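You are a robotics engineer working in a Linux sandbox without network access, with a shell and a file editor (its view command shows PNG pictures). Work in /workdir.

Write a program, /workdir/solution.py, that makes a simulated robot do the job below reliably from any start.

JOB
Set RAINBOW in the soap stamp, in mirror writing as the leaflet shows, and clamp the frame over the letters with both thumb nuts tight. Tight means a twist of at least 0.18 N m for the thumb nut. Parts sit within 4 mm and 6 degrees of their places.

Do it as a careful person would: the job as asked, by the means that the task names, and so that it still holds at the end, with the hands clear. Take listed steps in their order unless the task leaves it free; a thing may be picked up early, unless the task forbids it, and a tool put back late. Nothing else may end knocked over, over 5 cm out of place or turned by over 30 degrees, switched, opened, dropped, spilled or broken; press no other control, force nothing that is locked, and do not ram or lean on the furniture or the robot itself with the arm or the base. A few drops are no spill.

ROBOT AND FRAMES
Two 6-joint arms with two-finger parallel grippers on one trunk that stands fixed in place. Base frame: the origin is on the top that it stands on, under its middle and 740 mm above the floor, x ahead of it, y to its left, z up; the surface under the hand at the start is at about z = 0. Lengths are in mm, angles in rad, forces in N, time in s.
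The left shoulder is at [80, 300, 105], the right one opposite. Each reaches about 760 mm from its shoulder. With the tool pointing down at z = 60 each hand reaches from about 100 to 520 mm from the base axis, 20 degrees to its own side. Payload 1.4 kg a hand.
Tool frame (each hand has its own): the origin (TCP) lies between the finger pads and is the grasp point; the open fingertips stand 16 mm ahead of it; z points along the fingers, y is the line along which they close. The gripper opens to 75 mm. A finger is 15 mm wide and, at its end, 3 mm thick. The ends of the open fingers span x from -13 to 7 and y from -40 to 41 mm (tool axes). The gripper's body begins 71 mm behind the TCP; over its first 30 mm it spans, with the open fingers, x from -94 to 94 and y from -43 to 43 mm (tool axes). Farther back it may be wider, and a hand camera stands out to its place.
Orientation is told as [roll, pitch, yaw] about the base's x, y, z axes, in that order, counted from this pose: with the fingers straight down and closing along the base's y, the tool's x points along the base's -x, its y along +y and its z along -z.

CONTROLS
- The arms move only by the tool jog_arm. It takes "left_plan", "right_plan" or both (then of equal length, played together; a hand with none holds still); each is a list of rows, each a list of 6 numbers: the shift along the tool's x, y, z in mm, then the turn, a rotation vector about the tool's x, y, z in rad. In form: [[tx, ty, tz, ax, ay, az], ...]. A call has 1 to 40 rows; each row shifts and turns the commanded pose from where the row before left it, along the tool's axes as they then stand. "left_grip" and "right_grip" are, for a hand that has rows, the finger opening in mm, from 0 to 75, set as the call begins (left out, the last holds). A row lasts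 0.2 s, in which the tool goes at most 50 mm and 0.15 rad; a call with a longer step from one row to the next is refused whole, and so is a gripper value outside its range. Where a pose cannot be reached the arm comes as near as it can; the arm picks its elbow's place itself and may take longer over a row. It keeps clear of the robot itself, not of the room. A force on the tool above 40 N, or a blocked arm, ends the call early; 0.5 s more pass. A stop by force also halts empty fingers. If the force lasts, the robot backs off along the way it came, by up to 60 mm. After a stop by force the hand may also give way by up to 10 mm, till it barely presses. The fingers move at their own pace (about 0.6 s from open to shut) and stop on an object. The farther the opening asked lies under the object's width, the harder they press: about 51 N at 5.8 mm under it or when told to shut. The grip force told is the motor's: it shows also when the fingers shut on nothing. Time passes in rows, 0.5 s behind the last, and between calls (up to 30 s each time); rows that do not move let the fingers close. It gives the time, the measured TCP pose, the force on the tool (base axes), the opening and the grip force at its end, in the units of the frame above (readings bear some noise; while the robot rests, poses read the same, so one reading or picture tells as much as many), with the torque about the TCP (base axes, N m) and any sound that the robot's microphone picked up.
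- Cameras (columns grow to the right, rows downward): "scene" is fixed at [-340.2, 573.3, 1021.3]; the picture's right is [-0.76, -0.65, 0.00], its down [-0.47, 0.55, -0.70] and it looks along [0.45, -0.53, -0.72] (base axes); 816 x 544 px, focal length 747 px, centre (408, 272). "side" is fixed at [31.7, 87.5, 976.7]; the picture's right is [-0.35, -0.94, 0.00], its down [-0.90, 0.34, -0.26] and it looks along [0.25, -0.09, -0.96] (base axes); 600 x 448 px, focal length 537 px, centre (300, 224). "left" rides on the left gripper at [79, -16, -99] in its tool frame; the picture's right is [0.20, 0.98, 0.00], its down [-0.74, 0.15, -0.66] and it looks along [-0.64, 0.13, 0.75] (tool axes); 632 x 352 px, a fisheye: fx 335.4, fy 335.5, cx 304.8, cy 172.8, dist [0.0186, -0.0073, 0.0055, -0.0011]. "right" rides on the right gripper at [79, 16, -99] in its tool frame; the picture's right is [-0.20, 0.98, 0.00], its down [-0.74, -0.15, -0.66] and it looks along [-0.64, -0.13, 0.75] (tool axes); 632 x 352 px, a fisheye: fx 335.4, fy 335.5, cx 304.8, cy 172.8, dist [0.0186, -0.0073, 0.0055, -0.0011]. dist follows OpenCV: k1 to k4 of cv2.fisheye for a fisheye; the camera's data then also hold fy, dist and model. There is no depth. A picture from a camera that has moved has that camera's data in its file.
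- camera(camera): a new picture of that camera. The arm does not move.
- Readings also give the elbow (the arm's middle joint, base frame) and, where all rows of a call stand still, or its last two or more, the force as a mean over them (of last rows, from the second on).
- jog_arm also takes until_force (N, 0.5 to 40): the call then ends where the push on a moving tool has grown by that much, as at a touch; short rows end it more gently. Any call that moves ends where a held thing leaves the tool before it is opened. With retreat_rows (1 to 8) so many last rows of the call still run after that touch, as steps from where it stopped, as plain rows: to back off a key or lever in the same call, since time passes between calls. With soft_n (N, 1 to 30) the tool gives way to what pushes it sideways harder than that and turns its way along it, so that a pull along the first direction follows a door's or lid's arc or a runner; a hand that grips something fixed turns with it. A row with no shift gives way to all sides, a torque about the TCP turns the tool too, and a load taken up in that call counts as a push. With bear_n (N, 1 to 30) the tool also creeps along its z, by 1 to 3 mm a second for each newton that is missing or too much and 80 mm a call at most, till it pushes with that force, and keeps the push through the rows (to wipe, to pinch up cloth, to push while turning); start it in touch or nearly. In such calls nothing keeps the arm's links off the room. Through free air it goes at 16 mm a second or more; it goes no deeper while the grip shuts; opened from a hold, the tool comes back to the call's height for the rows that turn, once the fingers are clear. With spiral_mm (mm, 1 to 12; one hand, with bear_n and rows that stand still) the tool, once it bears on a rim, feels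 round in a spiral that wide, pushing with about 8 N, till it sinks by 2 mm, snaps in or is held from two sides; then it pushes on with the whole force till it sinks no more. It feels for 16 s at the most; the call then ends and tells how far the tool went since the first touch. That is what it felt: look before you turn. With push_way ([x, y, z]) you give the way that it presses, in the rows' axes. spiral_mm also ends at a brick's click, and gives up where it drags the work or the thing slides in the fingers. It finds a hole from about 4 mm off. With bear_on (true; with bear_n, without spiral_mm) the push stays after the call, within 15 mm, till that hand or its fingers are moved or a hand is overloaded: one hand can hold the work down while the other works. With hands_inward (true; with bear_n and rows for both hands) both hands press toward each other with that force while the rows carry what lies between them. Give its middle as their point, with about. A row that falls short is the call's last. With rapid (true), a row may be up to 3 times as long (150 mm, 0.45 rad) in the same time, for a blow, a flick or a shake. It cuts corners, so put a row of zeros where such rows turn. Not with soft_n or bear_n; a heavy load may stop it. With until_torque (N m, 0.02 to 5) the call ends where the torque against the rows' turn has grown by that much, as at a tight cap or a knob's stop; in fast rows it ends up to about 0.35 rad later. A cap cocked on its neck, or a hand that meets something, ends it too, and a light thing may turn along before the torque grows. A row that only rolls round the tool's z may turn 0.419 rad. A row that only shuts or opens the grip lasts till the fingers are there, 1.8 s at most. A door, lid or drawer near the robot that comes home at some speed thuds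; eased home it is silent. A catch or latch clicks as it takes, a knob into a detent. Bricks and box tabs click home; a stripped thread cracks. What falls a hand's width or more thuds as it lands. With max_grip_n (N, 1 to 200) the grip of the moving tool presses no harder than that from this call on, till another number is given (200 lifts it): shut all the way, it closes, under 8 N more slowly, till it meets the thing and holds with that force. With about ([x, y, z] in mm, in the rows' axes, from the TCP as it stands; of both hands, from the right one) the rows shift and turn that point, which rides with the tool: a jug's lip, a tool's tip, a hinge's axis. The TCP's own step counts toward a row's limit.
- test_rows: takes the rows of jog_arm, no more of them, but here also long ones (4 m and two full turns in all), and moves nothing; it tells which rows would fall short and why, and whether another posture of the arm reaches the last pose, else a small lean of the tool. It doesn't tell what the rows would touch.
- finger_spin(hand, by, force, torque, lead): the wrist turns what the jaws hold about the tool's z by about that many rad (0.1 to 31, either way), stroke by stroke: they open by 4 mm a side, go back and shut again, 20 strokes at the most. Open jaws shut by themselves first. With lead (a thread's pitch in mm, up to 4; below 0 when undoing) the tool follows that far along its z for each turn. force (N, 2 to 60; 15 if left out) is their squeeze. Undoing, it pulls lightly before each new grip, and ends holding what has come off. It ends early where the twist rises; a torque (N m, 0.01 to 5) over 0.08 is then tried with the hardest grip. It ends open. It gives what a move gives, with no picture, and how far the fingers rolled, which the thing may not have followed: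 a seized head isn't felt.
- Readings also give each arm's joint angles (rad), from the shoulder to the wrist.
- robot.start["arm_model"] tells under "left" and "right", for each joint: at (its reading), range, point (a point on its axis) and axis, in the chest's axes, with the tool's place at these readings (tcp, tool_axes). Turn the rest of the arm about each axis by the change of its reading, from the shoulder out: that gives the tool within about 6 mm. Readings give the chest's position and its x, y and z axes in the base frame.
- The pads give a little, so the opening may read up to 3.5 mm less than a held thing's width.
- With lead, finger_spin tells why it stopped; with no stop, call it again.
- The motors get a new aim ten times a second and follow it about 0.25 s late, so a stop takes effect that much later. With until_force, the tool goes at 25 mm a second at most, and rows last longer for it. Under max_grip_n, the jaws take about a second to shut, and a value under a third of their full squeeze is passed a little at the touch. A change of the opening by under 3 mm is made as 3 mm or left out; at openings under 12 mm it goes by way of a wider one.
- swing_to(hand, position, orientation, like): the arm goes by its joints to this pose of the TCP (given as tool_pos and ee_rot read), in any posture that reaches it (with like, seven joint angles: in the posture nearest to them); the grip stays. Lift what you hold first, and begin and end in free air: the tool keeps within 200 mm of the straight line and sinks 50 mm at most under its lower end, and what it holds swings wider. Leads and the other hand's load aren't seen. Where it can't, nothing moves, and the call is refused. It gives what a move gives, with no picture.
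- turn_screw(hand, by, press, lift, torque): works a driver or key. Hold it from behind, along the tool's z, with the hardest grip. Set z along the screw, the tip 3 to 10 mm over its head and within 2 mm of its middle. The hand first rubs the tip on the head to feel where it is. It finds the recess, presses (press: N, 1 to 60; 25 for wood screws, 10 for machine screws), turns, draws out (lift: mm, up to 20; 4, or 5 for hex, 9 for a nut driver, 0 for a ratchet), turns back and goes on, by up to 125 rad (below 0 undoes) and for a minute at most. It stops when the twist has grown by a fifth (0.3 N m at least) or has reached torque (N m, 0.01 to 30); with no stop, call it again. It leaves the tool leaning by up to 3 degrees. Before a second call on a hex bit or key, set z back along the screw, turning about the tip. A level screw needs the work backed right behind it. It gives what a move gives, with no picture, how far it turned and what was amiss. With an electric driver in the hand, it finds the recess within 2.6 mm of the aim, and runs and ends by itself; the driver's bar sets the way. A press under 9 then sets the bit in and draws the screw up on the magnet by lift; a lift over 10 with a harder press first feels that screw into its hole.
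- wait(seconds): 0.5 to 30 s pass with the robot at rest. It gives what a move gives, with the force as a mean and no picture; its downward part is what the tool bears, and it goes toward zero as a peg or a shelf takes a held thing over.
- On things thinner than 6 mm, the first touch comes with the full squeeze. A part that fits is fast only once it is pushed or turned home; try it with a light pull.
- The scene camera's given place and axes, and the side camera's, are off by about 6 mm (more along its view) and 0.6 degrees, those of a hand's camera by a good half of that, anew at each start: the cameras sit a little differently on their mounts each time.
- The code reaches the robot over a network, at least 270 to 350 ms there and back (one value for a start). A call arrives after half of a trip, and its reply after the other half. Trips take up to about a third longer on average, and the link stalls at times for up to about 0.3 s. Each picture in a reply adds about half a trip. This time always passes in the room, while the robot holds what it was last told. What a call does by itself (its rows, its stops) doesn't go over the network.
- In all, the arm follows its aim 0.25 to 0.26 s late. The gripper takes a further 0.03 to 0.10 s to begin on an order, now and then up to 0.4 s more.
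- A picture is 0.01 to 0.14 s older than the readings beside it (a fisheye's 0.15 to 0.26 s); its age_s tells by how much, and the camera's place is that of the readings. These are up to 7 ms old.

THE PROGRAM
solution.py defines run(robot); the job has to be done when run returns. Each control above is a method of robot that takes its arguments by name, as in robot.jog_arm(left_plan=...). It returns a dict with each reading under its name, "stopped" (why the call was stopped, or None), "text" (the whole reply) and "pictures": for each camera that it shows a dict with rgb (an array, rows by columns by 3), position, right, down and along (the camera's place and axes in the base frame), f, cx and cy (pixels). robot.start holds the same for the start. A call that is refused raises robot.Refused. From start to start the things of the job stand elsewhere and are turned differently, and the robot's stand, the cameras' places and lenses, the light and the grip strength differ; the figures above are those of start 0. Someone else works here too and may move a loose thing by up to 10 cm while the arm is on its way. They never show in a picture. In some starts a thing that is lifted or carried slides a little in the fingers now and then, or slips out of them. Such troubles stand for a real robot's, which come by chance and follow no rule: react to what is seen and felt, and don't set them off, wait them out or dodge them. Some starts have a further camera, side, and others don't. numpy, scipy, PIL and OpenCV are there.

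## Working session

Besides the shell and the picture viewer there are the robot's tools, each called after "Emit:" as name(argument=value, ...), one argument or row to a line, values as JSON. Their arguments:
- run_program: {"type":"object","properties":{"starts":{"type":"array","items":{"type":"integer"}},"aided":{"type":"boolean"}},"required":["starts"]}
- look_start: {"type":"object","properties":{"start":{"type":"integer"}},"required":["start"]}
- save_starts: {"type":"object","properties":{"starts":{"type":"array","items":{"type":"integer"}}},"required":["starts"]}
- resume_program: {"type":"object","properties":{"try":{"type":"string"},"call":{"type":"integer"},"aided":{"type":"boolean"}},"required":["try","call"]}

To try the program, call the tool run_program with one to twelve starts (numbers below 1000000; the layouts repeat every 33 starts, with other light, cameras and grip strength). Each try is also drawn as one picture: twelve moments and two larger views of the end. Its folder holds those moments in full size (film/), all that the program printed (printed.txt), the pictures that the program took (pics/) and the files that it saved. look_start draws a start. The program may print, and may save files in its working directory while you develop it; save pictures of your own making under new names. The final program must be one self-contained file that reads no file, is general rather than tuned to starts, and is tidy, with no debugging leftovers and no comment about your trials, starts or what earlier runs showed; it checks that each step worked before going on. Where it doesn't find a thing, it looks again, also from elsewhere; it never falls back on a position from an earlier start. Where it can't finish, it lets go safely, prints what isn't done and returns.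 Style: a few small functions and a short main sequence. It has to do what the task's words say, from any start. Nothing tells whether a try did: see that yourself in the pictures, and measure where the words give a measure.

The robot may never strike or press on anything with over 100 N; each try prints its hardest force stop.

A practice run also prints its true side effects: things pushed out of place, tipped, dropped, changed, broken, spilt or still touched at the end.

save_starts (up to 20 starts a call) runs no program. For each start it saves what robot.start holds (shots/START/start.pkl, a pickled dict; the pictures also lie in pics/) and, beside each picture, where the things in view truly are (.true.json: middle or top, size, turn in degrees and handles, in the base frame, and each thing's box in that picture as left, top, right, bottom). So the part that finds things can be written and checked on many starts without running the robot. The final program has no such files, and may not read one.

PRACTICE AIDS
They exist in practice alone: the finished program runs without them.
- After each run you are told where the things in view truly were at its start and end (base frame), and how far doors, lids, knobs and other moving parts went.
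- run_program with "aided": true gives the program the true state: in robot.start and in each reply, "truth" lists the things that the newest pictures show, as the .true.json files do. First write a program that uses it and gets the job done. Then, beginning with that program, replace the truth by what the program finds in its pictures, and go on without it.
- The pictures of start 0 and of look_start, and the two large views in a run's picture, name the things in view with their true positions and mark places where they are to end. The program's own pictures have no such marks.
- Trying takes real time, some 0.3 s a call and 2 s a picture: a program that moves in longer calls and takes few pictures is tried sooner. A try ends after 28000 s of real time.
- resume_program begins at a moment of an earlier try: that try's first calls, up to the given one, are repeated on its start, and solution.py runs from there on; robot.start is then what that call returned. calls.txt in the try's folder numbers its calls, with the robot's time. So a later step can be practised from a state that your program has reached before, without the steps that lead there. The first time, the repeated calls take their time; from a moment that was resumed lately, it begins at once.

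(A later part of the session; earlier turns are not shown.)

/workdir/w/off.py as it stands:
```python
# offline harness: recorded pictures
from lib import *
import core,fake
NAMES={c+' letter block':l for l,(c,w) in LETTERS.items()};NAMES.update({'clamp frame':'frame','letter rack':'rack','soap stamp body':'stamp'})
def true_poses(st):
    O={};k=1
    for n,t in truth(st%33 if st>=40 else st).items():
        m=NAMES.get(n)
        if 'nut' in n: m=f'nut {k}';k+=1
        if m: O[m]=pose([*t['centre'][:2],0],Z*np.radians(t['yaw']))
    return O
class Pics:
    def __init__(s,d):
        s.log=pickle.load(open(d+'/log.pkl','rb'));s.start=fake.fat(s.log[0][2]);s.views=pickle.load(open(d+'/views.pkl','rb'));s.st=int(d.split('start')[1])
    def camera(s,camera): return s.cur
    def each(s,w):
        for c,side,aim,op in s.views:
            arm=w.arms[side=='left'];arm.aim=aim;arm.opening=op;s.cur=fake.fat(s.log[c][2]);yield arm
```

```bash
cd /workdir; cat src/f_plan.py src/g_grasp.py src/h_skill.py src/y_main.py src/z_debug.py
```

```text
# ---------------------------------------------------------------- moving clear of things

HOME = np.array([0, -0.1, 1.7, 1.3, 0, 0])
FOLDED = np.array([-0.5, -0.8, 2.6, 0.2, 0, 0])
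NEAR, FAR = (-0.4, 1.95, 1.45, 0), (0.1, 1.55, 1.3, 0)
SWEEP = np.array([(0.6, *FAR, 1.5), (0.6, *FAR, 0), (1.0, *FAR, -0.8), (1.2, *FAR, 0.8), (1.5, *NEAR, 1.5), (1.4, *NEAR, 0),
                  (0.8, *NEAR, -0.8), (0, *NEAR, -1.5), (-0.2, *NEAR, 0.8), (-0.8, *NEAR, 0.4), (-0.3, *FAR, 0)])


def gaps(world, points, skip=()):
    """How far each set of points (the last axis but one) stays from everything that stands on the top.
    Clutter counts as 55 mm high, and broad clutter as a steep slope."""
    cells = ((points[..., :2] - world.spots[0, 0, :2]) / 4).round().astype(int).clip(0, np.subtract(world.room.shape, 1))
    room, height = world.room[cells[..., 0], cells[..., 1]], points[..., 2]
    out = np.maximum(room, np.minimum(height - 55, (height + 2 * room) / 2.3)).min(-1).clip(None, 40)
    low, high = points[..., :2].min((0, 1), initial=1e3), points[..., :2].max((0, 1), initial=-1e3)
    for shape, place in world.own + [(thing.shape, thing.pose()) for thing in world.standing() if thing not in skip]:
        if np.any(abs(place[:2, 3] - (low + high) / 2) > (high - low) / 2 + shape.radius + 40):
            continue
        local = carry(inv(place), points)
        near = (abs(local - shape.middle) < np.ptp(shape.corners, axis=0) / 2 + 40).all(-1)
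        gap = np.full(near.shape, 40.0)
        gap[near] = np.min([depth(solid, local[near]) for solid in shape.solids], 0)
        out = np.minimum(out, gap.min(-1))
    return out


def clearance(world, arm, q, opening, load=None, skip=()):
    """The least room around the hand, and the points `load` that it carries, at each set of joint angles."""
    points = hand_points(2 * round(opening / 2))
    placed = carry(arm.tool(q), points if load is None else np.vstack([points, load]))
    return np.minimum(gaps(world, placed, skip), placed[..., :len(points), 2][..., points[:, 2] < 0].min(-1))


def load_points(arm):
    return carry(arm.held.local(), arm.held.shape.outline[:, 0]) if arm.held else None


def rise(arm, q, height):
    """The joint path straight up until the tool is at least this high."""
    place = arm.tool(q)
    climb = max(height - place[2, 3], 0)
    return arm.raised(place, np.linspace(0, climb, 1 + int(np.ceil(climb / 10))))


def route(world, arm, goal, opening):
    """The clearest of a few joint paths to the goal: up, across (if need be drawn in) and down."""
    options = []
    for drawn_in in (False, True):
        for height in (0, 80, 110, 140):
            up, down = rise(arm, arm.q, height), rise(arm, goal, height)[::-1]
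            stops = [up[-1]] + [(up[-1] + down[0]) / 2 * (0.8, 0, 0, 0, 0, 1) + HOME] * drawn_in + [down[0]]
            across = np.vstack([np.linspace(a, b, 2 + int(abs(b - a).sum() / 0.14))[1:] for a, b in zip(stops, stops[1:])])
            path = np.vstack([up, across, down])
            room = clearance(world, arm, path, opening, load_points(arm))
            low = carry(arm.tool(across), hand_points(0) if not arm.held else load_points(arm))[..., 2].min()
            worth = min(room[len(up):len(up) + len(across)].min(), low - 20, room.min() + 15, 15)
            options.append((worth - 100 * (arm.leeway(path[1:]).min() < -0.02), -len(path), len(options), path[1:]))
            if options[-1][0] >= 15:
                return options[-1][-1]
    return max(options)[-1]


def travel(world, arm, goal, opening=None):
    """Takes an arm to the goal's joint angles; the other arm is folded away first."""
    for other in world.arms:
        if other is not arm and abs(other.q - folded(other)).max() > 0.1 and abs(goal - folded(arm)).max() > 0:
            travel(world, other, folded(other))
    if arm.adrift:
        arm.follow(rise(arm, arm.q, 95))
        arm.realign()
    path = route(world, arm, goal, max(arm.opening, opening or 0))
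    arm.follow(path, grip=opening, rest=3)


def folded(arm):
    return FOLDED * arm.mirror


def viewpoints(world, thing, arms):
    """Ways (arm, joint angles) to look at a thing from over it, the most convenient first."""
    yaw, height = grid(np.arange(0, 360, 20) * DEG, (85, 115)).T
    options = []
    for arm in arms:
        q = arm.raised(pose(thing.middle() * (1, 1, 0), np.outer(yaw, Z)) @ DOWN, height)
        worth = np.minimum(clearance(world, arm, q, 60), 25) - 3 * abs(q[:, 5]) - abs(q - arm.q).max(1) + height / 30
        worth += 20 * (arm.tool(q)[:, 2, 2] ** 2 - 1) - norm(thing.middle() - arm.base[:3, 3]) / 60
        options += [(w, arm, angles) for w, angles, ok in zip(worth, q, arm.leeway(q) > 0) if ok and w > -15]
    return [option[1:] for option in sorted(options, key=lambda option: -option[0])]


def inspect(world, thing, arms, tries=3):
    """Looks at a thing from over where it is thought to be, from other sides if that fails."""
    used = []
    for arm, q in viewpoints(world, thing, arms):
        if len(used) < tries and all(arm is not other or abs(q[5] - roll) > 0.9 for other, roll in used):
            used.append((arm, q[5]))
            travel(world, arm, q, 60)
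            if thing in world.look(arm, thing).seen:
                return True
    return False


def sweep(world, arm, until=None):
    """Looks over an arm's half of the top. The many views of the same things also calibrate the arm."""
    views = []
    for q in SWEEP * arm.mirror + RANDOM.normal(0, 0.1 * bool(until), SWEEP.shape) * (1, 0, 0, 0, 0, 3):
        if until and until.sure:
            break
        travel(world, arm, q, 14 if arm.jaws.sure else 75)
        views.append(world.look(arm))
    world.chart(views)


def find(world, thing):
    """Makes sure where a thing is: looks where it was last, then all over the top."""
    if not thing.sure and thing.anchor is not None:
        inspect(world, thing, world.arms)
    for arm in world.arms * 2:
        if not thing.sure:
            sweep(world, arm, thing)
    if not thing.sure:
        raise Trouble(f"{thing.name} is nowhere to be seen")


def fold(world):
    for arm in world.arms:
        if abs(arm.q - folded(arm)).max() > 0.1:
            travel(world, arm, folded(arm))


# ---------------------------------------------------------------- choosing grasps

SLACK = 14    # how much wider than a thing the fingers open


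@functools.cache
def grasps(shape):
    """The ways to hold a shape: the tool's poses in its frame, the widths between the fingers, and their costs."""
    if shape is NUT:
        height, ways = 8, grid(np.arange(0, 360, 20), (-20, -10, 0, 10, 20), [0], [0])
    elif shape is FRAME:
        height, ways = 8, grid((0, 180), (-30, -15, 0, 15, 30), [0], [0])
    else:
        height, ways = 19, grid((0, 90, 180, 270), np.arange(-180, 180, 15), (-5.5, -3.5, -1.5, 1, 3.5), (0, 3.5))
    yaw, pitch, aside, back = ways.T
    tools = pose(Z * height, np.outer(yaw * DEG, Z)) @ turn(Y, pitch * DEG) @ DOWN @ pose(np.c_[aside, 0 * back, -10 - back])
    widths = np.ptp(tools[:, :3, 1] @ shape.parts[0].T, axis=1).round()
    tips = [carry(tool, fingers(width).edges[:, 0]) for tool, width in zip(tools, widths)]
    free = np.min([depth(solid, np.array(tips)) for solid in shape.solids], (0, 2)) > -1
    return tools[free], widths[free], (abs(aside + 0.5) / 8 + back / 5)[free]


def efforts(world, thing, places, base=0.0, slacks=(SLACK,)):
    """How awkward it is to hold a thing, by [place, arm, grasp], on top of `base`; inf where it can't be done.
    The room around the hand is checked, for the best of them, with the fingers open by each of the slacks."""
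    tools, widths, _ = grasps(thing.shape)
    total = np.where(-places[:, 2, :3] @ tools[:, :3, 2].T > 0.62, 0, np.inf)[:, None] + np.zeros((2, 1)) + base
    for a, arm in enumerate(world.arms):
        p, g = np.nonzero(total[:, a] < np.inf)
        held = places[p] @ tools[g]
        q = arm.solve(held)
        lowest = (held[:, 2] @ np.c_[HAND_HULL, np.ones(len(HAND_HULL))].T).min(1)
        cost = 3 * np.hypot(*held[:, 2, :2].T) + 8 * (0.2 - arm.leeway(q)).clip(0) + abs(q[:, 5]) / 10
        total[p, a, g] += np.where((arm.leeway(q) > 0) & (lowest > 0.5), cost, np.inf)
        if slacks:
            best = np.argsort(total[p, a, g])[:500]
            room = np.full(len(p), -1.0)
            for width in np.unique(widths[g[best]]):
                some = best[(widths[g[best]] == width) & (total[p[best], a, g[best]] < np.inf)]
                room[some] = np.min([gaps(world, carry(held[some], hand_points(max(width + slack, 0))), [thing])
                                     for slack in slacks], 0)
            total[p, a, g] += np.where(room > 0.8, 5 / room.clip(0.8), np.inf)
    return total


def free_places(world, thing):
    """Poses in which to set a thing down on the open top, where it then comes to rest, and what they cost."""
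    spots = grid(np.arange(110, 380, 15), np.arange(-255, 260, 15), [0])
    cone = np.vstack([disc(r, z, z)[::2] for r, z in ((0, 5), (20, 5), (40, 5), (75, 45), (110, 80))])
    worth = gaps(world, spots[:, None] + cone, [thing]).clip(None, 15) - abs(spots[:, 1]) / 30 + RANDOM.normal(0, 1, len(spots))
    chosen = []
    for _ in range(5):
        chosen.append(spots[worth.argmax()])
        worth[norm(spots - chosen[-1], axis=1) < 70] = -99
    shape, upright = thing.shape, thing.pose()[2, 2] > 0.8
    tilts = pose(turn=np.array([(0, 0, 0)] if upright else [(0, 0, 0), (0, 15, 0), (0, -15, 0), (25, 0, 0), (-25, 0, 0)]) * DEG)
    rests = np.repeat(shape.rests[:1] if upright else shape.rests, len(tilts), 0)
    tilted = rests @ np.tile(tilts, (len(rests) // len(tilts), 1, 1))
    tilted[:, 2, 3] -= carry(tilted, shape.corners)[..., 2].min(1)
    over = pose(np.array(chosen)[:, None], np.outer(np.arange(0, 360, 30) * DEG, Z)).reshape(-1, 1, 4, 4)
    places, rests = (over @ tilted).reshape(-1, 4, 4), (over @ rests).reshape(-1, 4, 4)
    room = gaps(world, carry(rests, shape.outline[:, 0]), [thing])
    return places, rests, np.where(room > 10, 30 / room.clip(10), np.inf) + norm(places - rests, axis=(1, 2)).clip(0, 2)


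def plan(world, thing, goals, steepest):
    """The arm and grasp with which to take a thing, and the pose to bring it to: one of the goals (then with True)
    or else a place from which it can be taken better. At a goal the tool leans by no more than `steepest`."""
    tools, widths, costs = grasps(thing.shape)
    if thing.holder:
        start = np.full((1, 2, len(tools)), np.inf)
        start[0, world.arms.index(thing.holder), thing.grasp] = 0
    else:
        start = efforts(world, thing, thing.pose()[None], costs + thing.grudge)
    finish = efforts(world, thing, goals, np.where(-tools[:, 2, 2] > np.cos(steepest), 0, np.inf), (-6, SLACK))
    direct = np.full_like(finish, np.inf) if thing.holder else start + 2 * finish
    least = (costs + 2 * finish.min(0)).min()
    if direct.min() < least + 4.5:
        total, places = direct, goals
    else:
        places, rests, cost = free_places(world, thing)
        then = efforts(world, thing, rests, costs + 2 * finish.min(0), ()).min((1, 2))
        then = np.minimum(then, least + 20 - 8 * rests[:, 2, 2])
        total = efforts(world, thing, places, start + (cost + then + 1)[:, None, None])
        if direct.min() <= total.min():
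            total, places = direct, goals
    if total.min() == np.inf:
        raise Trouble(f"no way to take {thing.name}")
    p, a, g = np.unravel_index(total.argmin(), total.shape)
    note("plan", thing.name, world.arms[a].side, g, "direct" if places is goals else places[p][:3, 3].round(), cost=total.min().round(1),
         direct=direct.min().round(1), least=least.round(1), tool=tools[g][:3].T[2:].round(1).tolist())
    return world.arms[a], g, places[p], places is goals


# ---------------------------------------------------------------- skills

def apart(a, b):
    """The distance and the angle between two poses."""
    change = untwist(inv(a) @ b)
    return norm(change[:3]), norm(change[3:])


def holding(arm):
    return arm.held and abs(arm.opening + 1 - grasps(arm.held.shape)[1][arm.held.grasp]) < 4.5


def pick(world, thing, arm, grasp):
    """Looks at a thing from close by, grips it and lifts it."""
    tools, widths, _ = grasps(thing.shape)
    before = thing.pose()
    travel(world, arm, arm.raised(before @ tools[grasp] @ pose(-55 * Z), 0), widths[grasp] + SLACK)
    if thing not in world.look(arm, thing).seen or np.any(np.greater(apart(before, thing.pose()), (6, 0.2))):
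        raise Trouble(f"{thing.name} is not where it was")
    hold = thing.pose() @ tools[grasp]
    arm.glide(pose(1.5 * Z) @ hold)
    arm.settle(hold, 1)
    local = inv(arm.tool()) @ thing.pose()
    note("grip", thing.name, untwist(inv(hold) @ arm.tool()))
    arm.grip(0, 40)
    nominal = inv(tools[grasp])
    shift = carry(local, thing.shape.middle[None]) - carry(nominal, thing.shape.middle[None])
    thing.put(pose(shift[0] * (1, 0, 1)) @ nominal, IN_HAND / 2, arm)
    arm.held, thing.grasp = thing, grasp
    if not holding(arm):
        raise Trouble(f"the fingers missed {thing.name}")
    arm.follow(rise(arm, arm.q, arm.tool()[2, 3] + 45))


def check_hold(world, arm, *others):
    """Measures how the held thing sits in the fingers, along with other things."""
    for _ in range(3):
        if not holding(arm):
            break
        if arm.held in world.look(arm, arm.held, *others).seen:
            note("hold", arm.held.name, arm.opening, untwist(arm.held.local() @ grasps(arm.held.shape)[0][arm.held.grasp]))
            return
        world.belief.loosen(arm.held.part, 3 * IN_HAND)
    raise Trouble(f"{arm.held.name} is not in the fingers as it should be")


def tool_for(arm, place):
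    """The tool's pose that brings the held thing to a pose."""
    return place @ inv(arm.held.local())


def release(world, arm, onto=None):
    """Opens the fingers and lifts the hand off."""
    thing, place = arm.held, arm.held.pose()
    if holding(arm):
        thing.put(inv(onto.pose()) @ place if onto else place, SHIFT / 20, onto)
    else:
        thing.put(pose(-Z * place[2, 3]) @ place, thing.sigma)
        thing.sure, thing.worth = False, 0
    arm.held = None
    arm.grip(grasps(thing.shape)[1][thing.grasp] + SLACK)
    arm.follow(rise(arm, arm.q, arm.tool()[2, 3] + 50))


def set_down(world, arm, place):
    """Stands the held thing on the top."""
    thing = arm.held
    travel(world, arm, arm.raised(tool_for(arm, place), 35))
    check_hold(world, arm)
    arm.glide(tool_for(arm, pose(-2.5 * Z) @ place))
    release(world, arm)
    world.look(arm, thing)


def set_letter(world, arm, slot):
    """Puts the held block in the pocket like a book on a shelf: one end of its foot first, that end against
    the wall, upright, and then along the row up to its neighbour."""
    def at(along, across, up, tilt):
        return tool_for(arm, world.stamp.pose() @ slot @ pose((-along, side * across, up), -side * tilt * DEG * X))

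    side = max((1, -1), key=lambda s: arm.leeway(arm.solve(tool_for(arm, world.stamp.pose() @ slot @ turn(X, -s * 0.14)))))
    for _ in range(3):
        travel(world, arm, arm.raised(at(10, -3.5, 42, 8), 0))
        check_hold(world, arm, world.stamp)
        arm.glide(at(10, -3.5, 13, 8))
        check_hold(world, arm, world.stamp)
        arm.glide(at(5, -3.5, 10, 8), at(5, -3.5, -3, 8), at(1.5, -3.5, -3, 8), at(1.5, 3, -3, 8), at(1.5, 1.5, -4, 0),
                  at(1.5, 0, -4, 0), at(-3.5, 0, -3, 0), step=1.2)
        note("pressed", untwist(inv(world.stamp.pose() @ slot) @ arm.held.pose()), arm.reply[arm.side + "_contact_force"])
        arm.glide(arm.tool())
        check_hold(world, arm, world.stamp)
        note("seen", untwist(inv(world.stamp.pose() @ slot) @ arm.held.pose()))
        if seated(world, arm.held, slot):
            return release(world, arm, world.stamp)
    raise Trouble(f"{arm.held.name} does not go into the pocket")


def seated(world, thing, slot):
    """Whether a thing lies flat at its place in the stamp."""
    place = inv(world.stamp.pose() @ slot) @ thing.pose()
    return np.all(abs(place[:3, 3]) < (4, 2, 2)) and place[2, 2] > np.cos(6 * DEG)


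def let_go(world):
    """Frees the hands: what they still hold is set down on the open top."""
    for arm in world.arms:
        if holding(arm):
            try:
                set_down(world, arm, plan(world, arm.held, arm.held.pose()[None], 0)[2])
            except Trouble as trouble:
                print(trouble)
        if arm.held:
            release(world, arm)


def mount(world, thing, slots, fit, steepest=35 * DEG):
    """Brings a thing to one of its poses in the stamp and checks it there; whatever goes wrong, it begins anew."""
    for attempt in range(10):
        try:
            find(world, thing)
            arm, grasp, place, direct = plan(world, thing, world.stamp.pose() @ slots, steepest)
            pick(world, thing, arm, grasp)
            if not direct:
                set_down(world, arm, place)
                continue
            slot = inv(world.stamp.pose()) @ place
            fit(world, arm, slot)
            seen = thing in world.look(arm, thing, world.stamp).seen or inspect(world, thing, world.arms)
            note("after", seen, untwist(inv(slot) @ thing.local()))
            if seen and seated(world, thing, slot):
                return
            thing.put(thing.pose(), thing.sigma)
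            thing.sure = seen
        except Trouble as trouble:
            print(trouble)
            note("trouble", trouble)
            thing.grudge = RANDOM.uniform(0, attempt / 2, (2, len(grasps(thing.shape)[0])))
            let_go(world)
    raise Trouble(f"{thing.name} could not be put in its place")


def letter_slots(block):
    """A block's poses in the stamp: seen from above, the word runs from right to left."""
    widths = [width for _, width in LETTERS.values()]
    i = list(LETTERS).index(block.name)
    slot = pose((POCKET / 2 - sum(widths[:i]) - widths[i] / 2, 0, FLOOR))
    return np.array([slot] if block.name in STROKES else [slot, slot @ HALF_TURN])


def run(robot):
    world = World(robot)
    for arm in world.arms:
        sweep(world, arm)
    for block in world.blocks[:3]:
        mount(world, block, letter_slots(block), set_letter)


# ---------------------------------------------------------------- debug
import os, pickle, time
DBG = dict(n=0, calls=0, marks=[], out='.', txt=[])
import builtins
def dprint(*a):
    with open('dbg.txt', 'a') as f: builtins.print(*a, file=f)
np.set_printoptions(linewidth=200, suppress=True, precision=2)
def _dots(im, px, c, s, r=14):
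    for p in px:
        if np.abs(p).max() < 3000: cv2.circle(im, (int(((p[0]+.5)*s-.5)*16), int(((p[1]+.5)*s-.5)*16)), r, c, -1, cv2.LINE_AA, 4)
def _img(view, s):
    im = view.rgb[..., ::-1]; im = 255 * (im / 255) ** .7
    return cv2.resize(im.astype(np.uint8), None, fx=s, fy=s, interpolation=cv2.INTER_CUBIC)
def _save(im, tag):
    os.makedirs(DBG['out'] + '/dbg', exist_ok=True); cv2.imwrite(f"{DBG['out']}/dbg/{DBG['n']:03d}_{tag}.jpg", im); DBG['n'] += 1
def show(t):
    M = t.pose(); return f"{t.name}:{t.middle().round(1)} yaw {np.degrees(np.arctan2(M[1,0],M[0,0])):.1f} tilt {np.degrees(np.arccos(M[2,2].clip(-1,1))):.1f}"
def note(kind, *a, **k):
    if kind == 'track':
        view, thing, place, points, least = a; ok = not (k['fit'] < .3 or k['support'] < least or k['surprise'] > 30)
        DBG['marks'].append((view, view.project(carry(place, points)), ok))
        DBG['txt'].append(f"{thing.name}{'' if ok else '!!'} {k['fit']:.2f}m{merit(view, thing.shape, place[None])[0]:.2f}/{k['share']:.2f}/{k['support']:.2f}/{k['surprise']:.0f}")
    elif kind == 'letter':
        DBG['txt'].append(f"[{k['upright']:+.2f}]"); DBG.setdefault('letters', []).append((a[1].name, a[0].sample(a[0].project(carry(a[2] @ (HALF_TURN if k['upright'] < 0 else np.eye(4)), grid(np.arange(-10, 10.1, .25), np.arange(12, -12.1, -.25), [TALL])))).reshape(81, 97, 3).swapaxes(0, 1), k['upright']))
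    elif kind == 'look':
        view, world, arm, wanted, seen = a; im = _img(view, 2)
        for v, px, ok in DBG['marks']:
            if v is view: _dots(im, px, (0, 255, 0) if ok else (0, 0, 255), 2)
        dprint(f"#{DBG['n']} c{DBG.get('calls')} look {arm.side[0]} {arm.tool()[:3,3].round()} {[t.name for t in wanted]}:", ' '.join(DBG['txt']).replace('0.', '.').replace('1.00', '1'))
        DBG.setdefault('views', []).append((DBG['calls'], arm.side, arm.aim.copy(), arm.opening))
        _save(im, arm.side); DBG['marks'] = []; DBG['txt'] = []
    elif kind == 'lead':
        if a[2] > .38: DBG['txt'].append(f"?{a[0].name}{a[1][:2,3].round().astype(int).tolist()}{'' if a[1][2,2]>.9 else 'L'}{a[2]:.2f}".replace(', ', ','))
    elif kind == 'chart':
        w = a[0]; im = np.stack([128 + w.room * 3, 128 + w.votes * 60, 255 * (w.room > 0)], -1).clip(0, 255).astype(np.uint8)
        im = cv2.resize(im, None, fx=3, fy=3, interpolation=0)
        for t in w.standing(): _dots(im, (carry(t.pose(), t.shape.outline[:, 0])[:, 1::-1] - w.spots[0, 0, 1::-1]) / 4, (0, 0, 0), 3, 14)
        _save(im[::-1, ::-1], 'chart')
    else: dprint(kind, *a, *(f'{n}={v}' for n, v in k.items()))
class Tap:
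    def __init__(s, robot): s.r = robot; s.start = robot.start; s.Refused = robot.Refused; s.log = [('start', {}, s.slim(robot.start))]; DBG['calls'] = 0
    def slim(s, r):
        r = dict(r)
        if r.get('pictures'): r['pictures'] = {c: dict(p, rgb=cv2.imencode('.png', p['rgb'])[1]) for c, p in r['pictures'].items()}
        return r
    def __getattr__(s, name):
        def call(**k):
            try: r = getattr(s.r, name)(**k)
            except s.Refused as e: print('REFUSED', name, e); s.log.append((name, k, str(e))); raise
            s.log.append((name, k, s.slim(r))); DBG['calls'] += 1
            if r.get('stopped') or 'short' in r['text'] or name == 'finger_spin' or 'sound' in r['text'] or 'heard' in r['text'].lower(): dprint(f"   c{DBG['calls']} {name}:", r.get('stopped'), '|', r['text'][:400].replace('\n', ' '))
            return r
        return call
_run = run
def run(robot):
    tap = Tap(robot); t = time.process_time()
    try: _run(tap)
    finally:
        pickle.dump(tap.log, open('log.pkl', 'wb')); pickle.dump(DBG.get('letters'), open('letters.pkl', 'wb')); pickle.dump(DBG.get('views'), open('views.pkl', 'wb')); print('cpu', round(time.process_time() - t))
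```

```bash
cd /workdir; sh w/build.sh; cat w/build.sh; cat w/fake.py; cat w/truth.py; cat w/t7.py
```

```text
cd /workdir; cat src/[a-z]_*.py > solution.py; python -c "import solution"
# replay: python fake.py runs/NNN_startS   (feeds recorded replies to the current code)
import sys,pickle,os,cv2,numpy as np
sys.path.insert(0,'/workdir')
class Refused(Exception): pass
def fat(r):
    r=dict(r)
    if r.get('pictures'): r['pictures']={c:dict(p,rgb=cv2.imdecode(p['rgb'],1)) for c,p in r['pictures'].items()}
    return r
class Replay:
    Refused=Refused
    def __init__(s,d): s.log=pickle.load(open(d+'/log.pkl','rb'));s.start=fat(s.log[0][2]);s.i=0
    def __getattr__(s,name):
        def call(**k):
            s.i+=1
            if s.i>=len(s.log) or s.log[s.i][0]!=name: print('replay ends at',s.i,name);raise SystemExit
            if isinstance(s.log[s.i][2],str): raise Refused(s.log[s.i][2])
            return fat(s.log[s.i][2])
        return call
if __name__=='__main__':
    import solution
    d=os.path.abspath(sys.argv[1]);os.makedirs('/tmp/rp',exist_ok=True);os.chdir('/tmp/rp');os.system('rm -rf dbg dbg.txt')
    solution.run(Replay(d))
import json,glob,numpy as np
def truth(st):
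    out={}
    for f in sorted(glob.glob(f'/workdir/shots/{st}/pics/*.true.json')):
        for t in json.load(open(f))['things']:
            n=t['name']
            if n=='thumb nut': n+=' %d'%t['centre'][1]
            out.setdefault(n,t)
    if 'soap stamp body' not in out and 'letter rack' in out: out['soap stamp body']=dict(name='soap stamp body',centre=list(np.array(out['letter rack']['centre'])-[98,0,-14]),yaw=-90,size=[210,44,40])
    if 'soap stamp body' not in out:
        c=np.array(out['green soap arch']['centre'])+[4,318,3]
        out['soap stamp body']=dict(name='soap stamp body',centre=list(c),yaw=-90,size=[210,44,40]);out['letter rack']=dict(name='letter rack',centre=list(c+[98,0,-14]),yaw=-90,size=[216,44,12])
    return out
from off import *
import core
core.note=lambda k,*a,**kw: print('  ',*a,kw) if k=='plan' else None
class R:
    def __init__(s,S): s.start=S
for st in map(int,sys.argv[1:]):
    w=World(R(start(st)));O=true_poses(st);print(st,O['stamp'][:2,3])
    for t in w.things: t.put(O[t.name],t.sigma);t.sure=True
    for b in w.blocks:
        t0=time.time();print(b.name,b.middle().round(),end='');arm,g,place,d=plan(w,b,w.stamp.pose()@letter_slots(b),.6)
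        if not d: b.put(place,b.sigma);plan(w,b,w.stamp.pose()@letter_slots(b),.6)
        b.put(letter_slots(b)[0],b.sigma,w.stamp)
    print(time.time()-t0)
```

Emit:
run_program(
  starts=[0],
  aided=true,
)

```text
start 0: the program crashed; ended at 877 s after 261 calls; force stops 0; side effects: none; picture: runs/012_start0/film.png
truly, at the start (base frame, mm): red letter block middle [395.0, -165.0, 15.0], turned 26.0 degrees; orange letter block middle [330.0, 1.0, 15.0], turned -125.0 degrees; yellow letter block middle [261.0, 106.0, 15.0], turned 154.0 degrees; green letter block middle [150.0, 113.0, 15.0], turned -136.0 degrees; teal letter block middle [381.0, -101.0, 15.0], turned 165.0 degrees; blue letter block middle [76.0, -103.0, 15.0], turned 0.0 degrees; purple letter block middle [217.0, 20.0, 15.0], turned 8.0 degrees; clamp frame middle [292.0, -329.0, 4.0], turned -5.0 degrees; thumb nut middle [306.0, 121.0, 6.0], turned 64.0 degrees; thumb nut middle [146.0, -212.0, 6.0], turned 5.0 degrees; red soap arch middle [298.0, -442.0, 27.0], turned -86.0 degrees; letter rack middle [315.0, -140.0, 6.0], turned -90.0 degrees; stamp leaflet middle [552.0, -106.0, 133.0], turned -93.0 degrees; soap stamp body middle [217.0, -140.0, 20.0], turned -90.0 degrees; green soap arch middle [213.0, -458.0, 17.0], turned -94.0 degrees; yellow soap arch middle [355.0, -600.0, 20.0], turned -93.0 degrees
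truly, at the end (base frame, mm): red letter block middle [216.0, -180.0, 31.0], turned -91.0 degrees; orange letter block middle [330.0, 1.0, 15.0], turned -125.0 degrees; yellow letter block middle [261.0, 106.0, 15.0], turned 154.0 degrees; green letter block middle [150.0, 113.0, 15.0], turned -136.0 degrees; teal letter block middle [381.0, -101.0, 15.0], turned 165.0 degrees; blue letter block middle [76.0, -103.0, 15.0], turned 0.0 degrees; purple letter block middle [217.0, 20.0, 15.0], turned 8.0 degrees; clamp frame middle [292.0, -329.0, 4.0], turned -5.0 degrees; thumb nut middle [306.0, 121.0, 6.0], turned 64.0 degrees; thumb nut middle [146.0, -212.0, 6.0], turned 5.0 degrees; soap stamp body middle [216.0, -141.0, 20.0], turned -90.0 degrees; letter rack middle [315.0, -140.0, 6.0], turned -90.0 degrees; red soap arch middle [298.0, -442.0, 27.0], turned -86.0 degrees; green soap arch middle [213.0, -458.0, 17.0], turned -94.0 degrees; stamp leaflet middle [552.0, -106.0, 133.0], turned -93.0 degrees; rainbow mould middle [240.0, -600.0, 20.0], turned -90.0 degrees
R is not where it was
R is not where it was
R does not go into the pocket
no way to take R
R does not go into the pocket
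no way to take R
R does not go into the pocket
no way to take R
cpu 104
Traceback (most recent call last):
  File "solution.py", line 1231, in run
    try: _run(tap)
         ~~~~^^^^^
  File "solution.py", line 1172, in run
    mount(world, block, letter_slots(block), set_letter)
    ~~~~~^^^^^^^^^^^^^^^^^^^^^^^^^^^^^^^^^^^^^^^^^^^^^^^
  File "solution.py", line 1156, in mount
    raise Trouble(f"{thing.name} could not be put in its place")
<run_path>.Trouble: R could not be put in its place
```

```bash
cd /workdir/runs/012_start0; tail -n +23 dbg.txt | cut -c1-330 | head -70; ls dbg | tail -60 | tr '\n' ' '
```

```text
plan R right 310 direct cost=2.1 direct=2.1 least=1.5 tool=[[0.0, 0.0, -1.0], [0.0, 1.5, 29.0]]
#24 c60 look r [ 394. -167.   84.] ['R']: stamp .51m.56/.76/.86/3 rack .58m.62/.76/1/3 R .72m.75/1/.82/10 [+.91] A .82m.61/.49/.67/9 B .79m.71/.83/.88/6
grip R [ 1.81 -1.18 -2.26  0.01  0.    0.  ]
#25 c66 look r [ 218. -173.   92.] ['R', 'stamp']: R .63m.62/.78/.89/1 stamp .76m.73/.96/.92/2 frame .95m.86/1/1/3 rack .52m.58/.71/1/1 A .79m.75/1/.92/1 [+1.26] B .81m.76/1/.94/1 [+.19] W .84m.76/1/.81/2 [+1.45]
hold R 12.2 [-2.08 -0.39  1.9  -0.   -0.01 -0.  ]
#26 c68 look r [ 216. -174.   60.] ['R', 'stamp']: R .66m.64/.82/.86/0 stamp .66m.64/.93/.92/2 frame .88m.85/1/.99/0 rack .55m.57/.62/1/1 A .83m.77/1/.91/1 [+1.52] B .86m.67/.70/.87/2 W .85m.72/.85/.80/2
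hold R 12.2 [-2.14 -0.56  2.04 -0.01 -0.    0.  ]
pressed [ 0.58  1.76 -1.53 -0.    0.02 -0.01] [2.8, 3.8, 0.1]
#27 c72 look r [ 218. -184.   47.] ['R', 'stamp']: R .75m.66/.72/.76/14 stamp .71m.66/.95/.89/1 frame .91m.78/.76/.99/1 rack .54m.53/.56/1/0 A .80m.74/.97/.89/1 [+1.80] W .89m.60/.37/.88/5
hold R 12.2 [-0.75 -0.04  1.82 -0.01  0.14  0.01]
seen [-0.48 -3.   -0.38 -0.14  0.02 -0.01]
#28 c74 look r [ 217. -175.   92.] ['R', 'stamp']: R .57m.59/.82/.84/12 stamp .78m.72/.84/.96/0 frame .90m.87/1/.99/0 rack .49m.60/.79/1/0 A .79m.76/1/.93/1 [+2.03] B .82m.75/1/.88/1 [+.24] W .91m.79/.89/.78/1 [+1.82]
hold R 12.2 [-1.62 -0.33  1.19 -0.01 -0.    0.  ]
#29 c76 look r [ 217. -176.   61.] ['R', 'stamp']: R .64m.63/.84/.86/0 stamp .67m.65/.95/.95/1 frame .91m.87/1/.99/1 rack .53m.58/.61/1/2 A .80m.76/1/.89/0 [+2.30] B .85m.70/.80/.84/1 W .90m.74/.82/.91/1
hold R 12.2 [-1.48 -0.46  0.99 -0.01 -0.01  0.  ]
pressed [-0.53  0.47 -1.75 -0.01  0.02 -0.  ] [2.2, 4.3, 0.6]
#30 c80 look r [ 218. -184.   46.] ['R', 'stamp']: R .73m.65/.70/.72/8 stamp .70m.66/.95/.88/5 frame .93m.79/.74/.99/0 rack .53m.52/.56/1/1 A .79m.74/.95/.91/0 [+2.59] W .88m.60/.36/.94/3
hold R 12.2 [-0.08  0.19 -0.19 -0.    0.07  0.  ]
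seen [-0.96 -1.76 -0.09 -0.08  0.01 -0.01]
#31 c83 look r [ 216. -187.   98.] ['R', 'stamp']: stamp .79m.71/.96/.87/0 frame .92m.84/.89/.99/0 rack .55m.59/.72/1/0 R .85m.71/.69/.81/3 [+1.49] B .80m.61/.52/1/2 W .85m.76/1/.91/1 [+2.15]
after True [-0.28 -1.52 -3.93 -0.1  -0.02 -0.04]
plan R right 311 direct cost=3.0 direct=3.0 least=1.5 tool=[[0.0, 0.0, -1.0], [0.0, 1.5, 32.5]]
#32 c85 look r [ 225. -184.  101.] ['R']: stamp .88m.77/.95/.82/1 frame .91m.83/.82/.99/0 rack .55m.58/.76/1/1 R .89m.71/.61/.80/5 [+2.03] A .81m.78/1/.96/0 [+2.83] B .82m.64/.62/.88/1 W .84m.78/1/.79/1 [+2.48]
trouble R is not where it was
plan R right 297 direct cost=9.0 direct=9.0 least=1.5 tool=[[0.0, 0.3, -1.0], [0.0, 1.8, 33.5]]
#33 c87 look r [ 211. -183.   97.] ['R']: stamp .77m.70/.86/.94/1 frame .92m.84/.97/.99/1 rack .51m.60/.81/1/0 R .77m.65/.57/.85/5 [+2.38] A .77m.74/1/.92/1 [+3.07] W .87m.78/.99/.84/1 [+2.82]
grip R [-0.99 -1.57 -1.2   0.   -0.    0.  ]
#34 c93 look r [ 219. -176.   93.] ['R', 'stamp']: R .71m.68/.88/.63/7 stamp .78m.73/.92/.93/2 frame .92m.85/1/.98/6 rack .52m.59/.71/1/1 A .79m.75/1/.96/0 [+3.31] B .83m.77/1/.94/0 [+.26] W .89m.79/1/.87/1 [+3.17]
hold R 12.2 [-0.73 -0.44 -0.36  0.   -0.05 -0.01]
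#35 c95 look r [ 219. -175.   63.] ['R', 'stamp']: R .74m.73/.91/.79/6 stamp .69m.66/.92/.94/1 frame .92m.86/1/.99/0 rack .54m.57/.62/1/0 A .78m.75/1/.89/0 [+3.59] B .80m.62/.59/.87/0 W .87m.76/.91/.92/0
hold R 12.2 [ 1.37 -0.66 -3.79 -0.01 -0.09 -0.01]
pressed [ 0.47  3.6  -1.32  0.01  0.02  0.  ] [1.2, 4.4, 0.7]
#36 c99 look r [ 222. -185.   46.] ['R', 'stamp']: R .75m.65/.64/.80/3 stamp .62m.62/.95/.94/4 frame .90m.87/.98/.99/1 rack .46m.53/.64/1/0 A .79m.75/1/.91/1 [+3.84] B .82m.65/.69/.92/1 W .92m.55/.22/.81/3
hold R 12.2 [ 1.54 -0.85 -3.51 -0.02 -0.03  0.01]
seen [ 0.16  0.55 -1.34 -0.05  0.03 -0.01]
#37 c102 look r [ 222. -187.   97.] ['R', 'stamp']: stamp .83m.72/.76/.94/3 frame .92m.85/1/.98/0 rack .52m.60/.83/1/1 R .88m.72/.70/.64/2 [+3.01] A .80m.75/1/.96/1 [+4.08] B .82m.77/1/.92/1 [+.29] W .92m.78/.84/.89/1 [+3.51]
after True [-1.24 -1.31 -2.59 -0.1  -0.03 -0.03]
plan R right 311 direct cost=2.9 direct=2.9 least=1.5 tool=[[0.0, 0.0, -1.0], [0.0, 1.5, 32.5]]
#38 c104 look r [ 227. -182.  102.] ['R']: stamp .84m.75/.93/.84/12 frame .93m.86/.89/.98/0 rack .59m.60/.71/1/1 R .86m.69/.65/.77/6 [+3.53] A .79m.77/1/.93/1 [+4.33] B .87m.65/.55/.91/1 W .81m.77/1/.76/1 [+3.83]
trouble R is not where it was
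plan R right 287 direct cost=10.0 direct=10.0 least=1.5 tool=[[0.0, 0.5, -0.9], [-0.0, -2.0, 33.4]]
#39 c106 look r [ 195. -178.   93.] ['R']: stamp .60m.63/.88/.94/1 frame .89m.87/1/.99/1 rack .47m.62/.90/1/0 R .75m.65/.61/.89/9 [+3.93] W .87m.78/.99/.84/3 [+4.16]
grip R [-1.8  -0.2   0.44  0.   -0.   -0.  ]
#40 c112 look r [ 215. -177.   90.] ['R', 'stamp']: R!! .73m.65/.96/.37/9 stamp .78m.70/.76/.96/10 frame .91m.88/1/.97/3 rack .48m.61/.82/1/1 A .82m.77/1/.89/1 [+4.55] B .85m.76/1/.89/0 [+.30] W .91m.77/.83/.87/3 [+4.52]
#41 c113 look r [ 215. -177.   91.] ['R', 'stamp']: R .82m.68/.89/.54/4 stamp .79m.70/.76/.96/2 frame .89m.87/1/.99/1 rack .45m.59/.83/1/0 A .81m.76/1/.94/0 [+4.78] W .89m.76/.82/.95/1 [+4.87]
hold R 11.9 [-5.19 -0.93  7.3   0.    0.19 -0.01]
#42 c115 look r [ 209. -172.   70.] ['R', 'stamp']: R .85m.71/.90/.58/1 stamp .58m.61/.83/.90/1 frame .90m.84/1/.99/2 rack .39m.55/.84/.98/1 A .76m.74/1/.77/0 [+4.90] B .81m.73/.99/.81/0 [+.37] W .89m.74/.84/.80/3
hold R 11.9 [-5.35 -1.14  7.76 -0.    0.23  0.  ]
pressed [-1.43  5.    2.19  0.02  0.03 -0.01] [-1.3, 3.3, 1.6]
#43 c119 look r [ 209. -184.   54.] ['R', 'stamp']: R .90m.69/.79/.46/2 stamp!! -.05m.30/.92/.88/4 frame .85m.83/1/.98/2 rack .39m.51/.67/.99/3 A .82m.73/.94/.84/3 B .76m.67/.81/.75/2 W .90m.59/.31/.57/3 nut 1 .95m.65/.41/.84/18
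hold R 11.9 [-5.43 -1.16  8.63 -0.    0.3   0.  ]
seen [-0.56  3.23  0.88 -0.06  0.03  0.  ]
#44 c121 look r [ 205. -175.   93.] ['R', 'stamp']: R .84m.72/.91/.56/2 stamp .67m.58/.53/.93/7 frame .89m.83/1/.98/1 rack .42m.59/.88/1/2 A .79m.75/1/.85/5 [+5.05] W .85m.59/.33/.92/2 [+5.20]
hold R 11.9 [-6.64 -1.14 10.32 -0.01  0.31 -0.01]
#45 c123 look r [ 205. -173.   67.] ['R', 'stamp']: R .89m.74/.93/.46/4 stamp .51m.57/.83/.87/3 frame .89m.87/1/.98/2 rack .37m.54/.85/.97/1 A .79m.74/.99/.90/1 [+5.09] W .89m.70/.66/.76/6
hold R 11.9 [-6.74 -1.03 12.79  0.    0.38 -0.01]
pressed [ 2.79  5.46  2.74  0.01  0.02 -0.01] [-2.4, 3.8, 1.2]
#46 c127 look r [ 204. -187.   55.] ['R', 'stamp']: R .89m.71/.81/.54/1 stamp!! -.10m.29/.91/.76/3 frame .78m.80/1/.96/0 rack!! .28m.35/.30/.97/4 A .80m.66/.67/.95/5 B .74m.63/.69/.75/1 W .69m.40/.17/.57/0 nut 1 .80m.65/.61/.59/7
hold R 11.9 [-7.2  -1.08 12.35  0.    0.41 -0.  ]
seen [ 2.63  4.09  2.74 -0.02  0.02 -0.01]
#47 c129 look r [ 201. -176.   94.] ['R', 'stamp']: R .88m.75/.91/.50/1 stamp .69m.56/.42/.92/8 frame .88m.85/1/.98/1 rack .40m.59/.97/.98/2 W .87m.53/.22/.90/5 [+5.46]
hold R 11.9 [-7.66 -1.02 12.67  0.01  0.38 -0.01]
#48 c131 look r [ 203. -173.   72.] ['R', 'stamp']: R .84m.71/.96/.58/7 stamp .52m.56/.77/.91/3 frame .87m.86/1/.99/3 rack .38m.53/.77/.98/0 A .78m.73/1/.89/2 [+5.13] W .93m.69/.59/.87/0
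hold R 11.9 [-4.   -0.68  9.41  0.02  0.36 -0.01]
pressed [ 1.19  4.68  1.38  0.01  0.01 -0.01] [-2.0, 3.2, 1.6]
#49 c135 look r [ 208. -186.   55.] ['R', 'stamp']: R .92m.75/.87/.59/3 stamp!! -.16m.26/.85/.82/3 frame .83m.82/1/.98/2 rack .51m.49/.38/.97/4 A .80m.68/.75/.91/3 B .77m.64/.69/.79/1 W .75m.48/.25/.62/1 nut 1 .90m.66/.51/.75/3
hold R 11.9 [-3.35 -0.88  8.02  0.    0.36  0.01]
seen [ 0.81  2.72  1.91 -0.    0.04  0.  ]
trouble R does not go into the pocket
plan R right 528 direct cost=2.8 direct=2.8 least=1.6 tool=[[-0.0, 0.0, -1.0], [1.0, -0.0, 32.5]]
028_right.jpg 029_right.jpg 030_right.jpg 031_right.jpg 032_right.jpg 033_right.jpg 034_right.jpg 035_right.jpg 036_right.jpg 037_right.jpg 038_right.jpg 039_right.jpg 040_right.jpg 041_right.jpg 042_right.jpg 043_right.jpg 044_right.jpg 045_right.jpg 046_right.jpg 047_right.jpg 048_right.jpg 049_right.jpg 050_right.jpg 051_right.jpg 052_right.jpg 053_right.jpg 054_right.jpg 055_right.jpg 056_right.jpg 057_right.jpg 058_right.jpg 059_right.jpg 060_right.jpg 061_right.jpg 062_right.jpg 063_right.jpg 064_right.jpg 065_right.jpg 066_right.jpg 067_right.jpg 068_right.jpg 069_right.jpg 070_right.jpg 071_right.jpg 072_right.jpg 073_right.jpg 074_right.jpg 075_right.jpg 076_right.jpg 077_right.jpg 078_right.jpg 079_right.jpg 080_right.jpg 081_right.jpg 082_right.jpg 083_right.jpg 084_right.jpg 085_right.jpg 086_right.jpg 087_right.jpg 
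```

View /workdir/runs/012_start0/film.png

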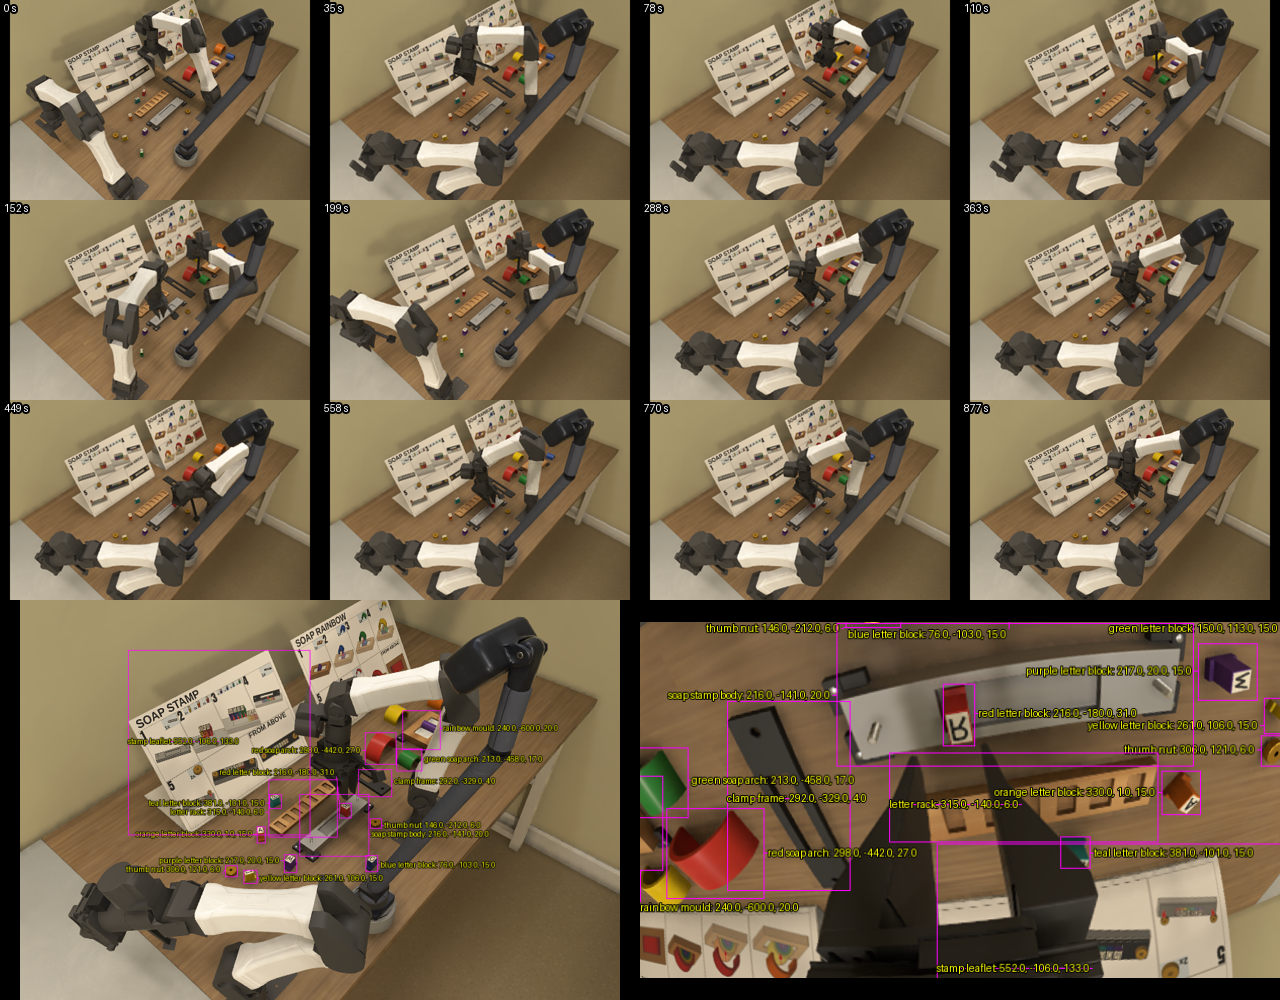

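```bash
cd /workdir/runs/012_start0; cat ../../w/mont.py; python ../../w/mont.py /tmp/m.png 2 0.75 dbg/02[4-7]_*.jpg dbg/03[01]_*.jpg
```

```text
import sys,cv2,numpy as np,os
# mont.py out cols scale files...
out,cols,s=sys.argv[1],int(sys.argv[2]),float(sys.argv[3])
ims=[]
for f in sys.argv[4:]:
    im=cv2.imread(f); im=cv2.resize(im,None,fx=s,fy=s,interpolation=cv2.INTER_CUBIC if s>=1 else cv2.INTER_AREA)
    cv2.putText(im,os.path.basename(f)[:-4],(4,14),0,0.5,(0,255,255),1); ims.append(im)
H=max(i.shape[0] for i in ims);W=max(i.shape[1] for i in ims)
ims=[cv2.copyMakeBorder(i,0,H-i.shape[0],0,W-i.shape[1],0) for i in ims]
while len(ims)%cols: ims.append(np.zeros_like(ims[0]))
cv2.imwrite(out,np.vstack([np.hstack(ims[i:i+cols]) for i in range(0,len(ims),cols)]))
```

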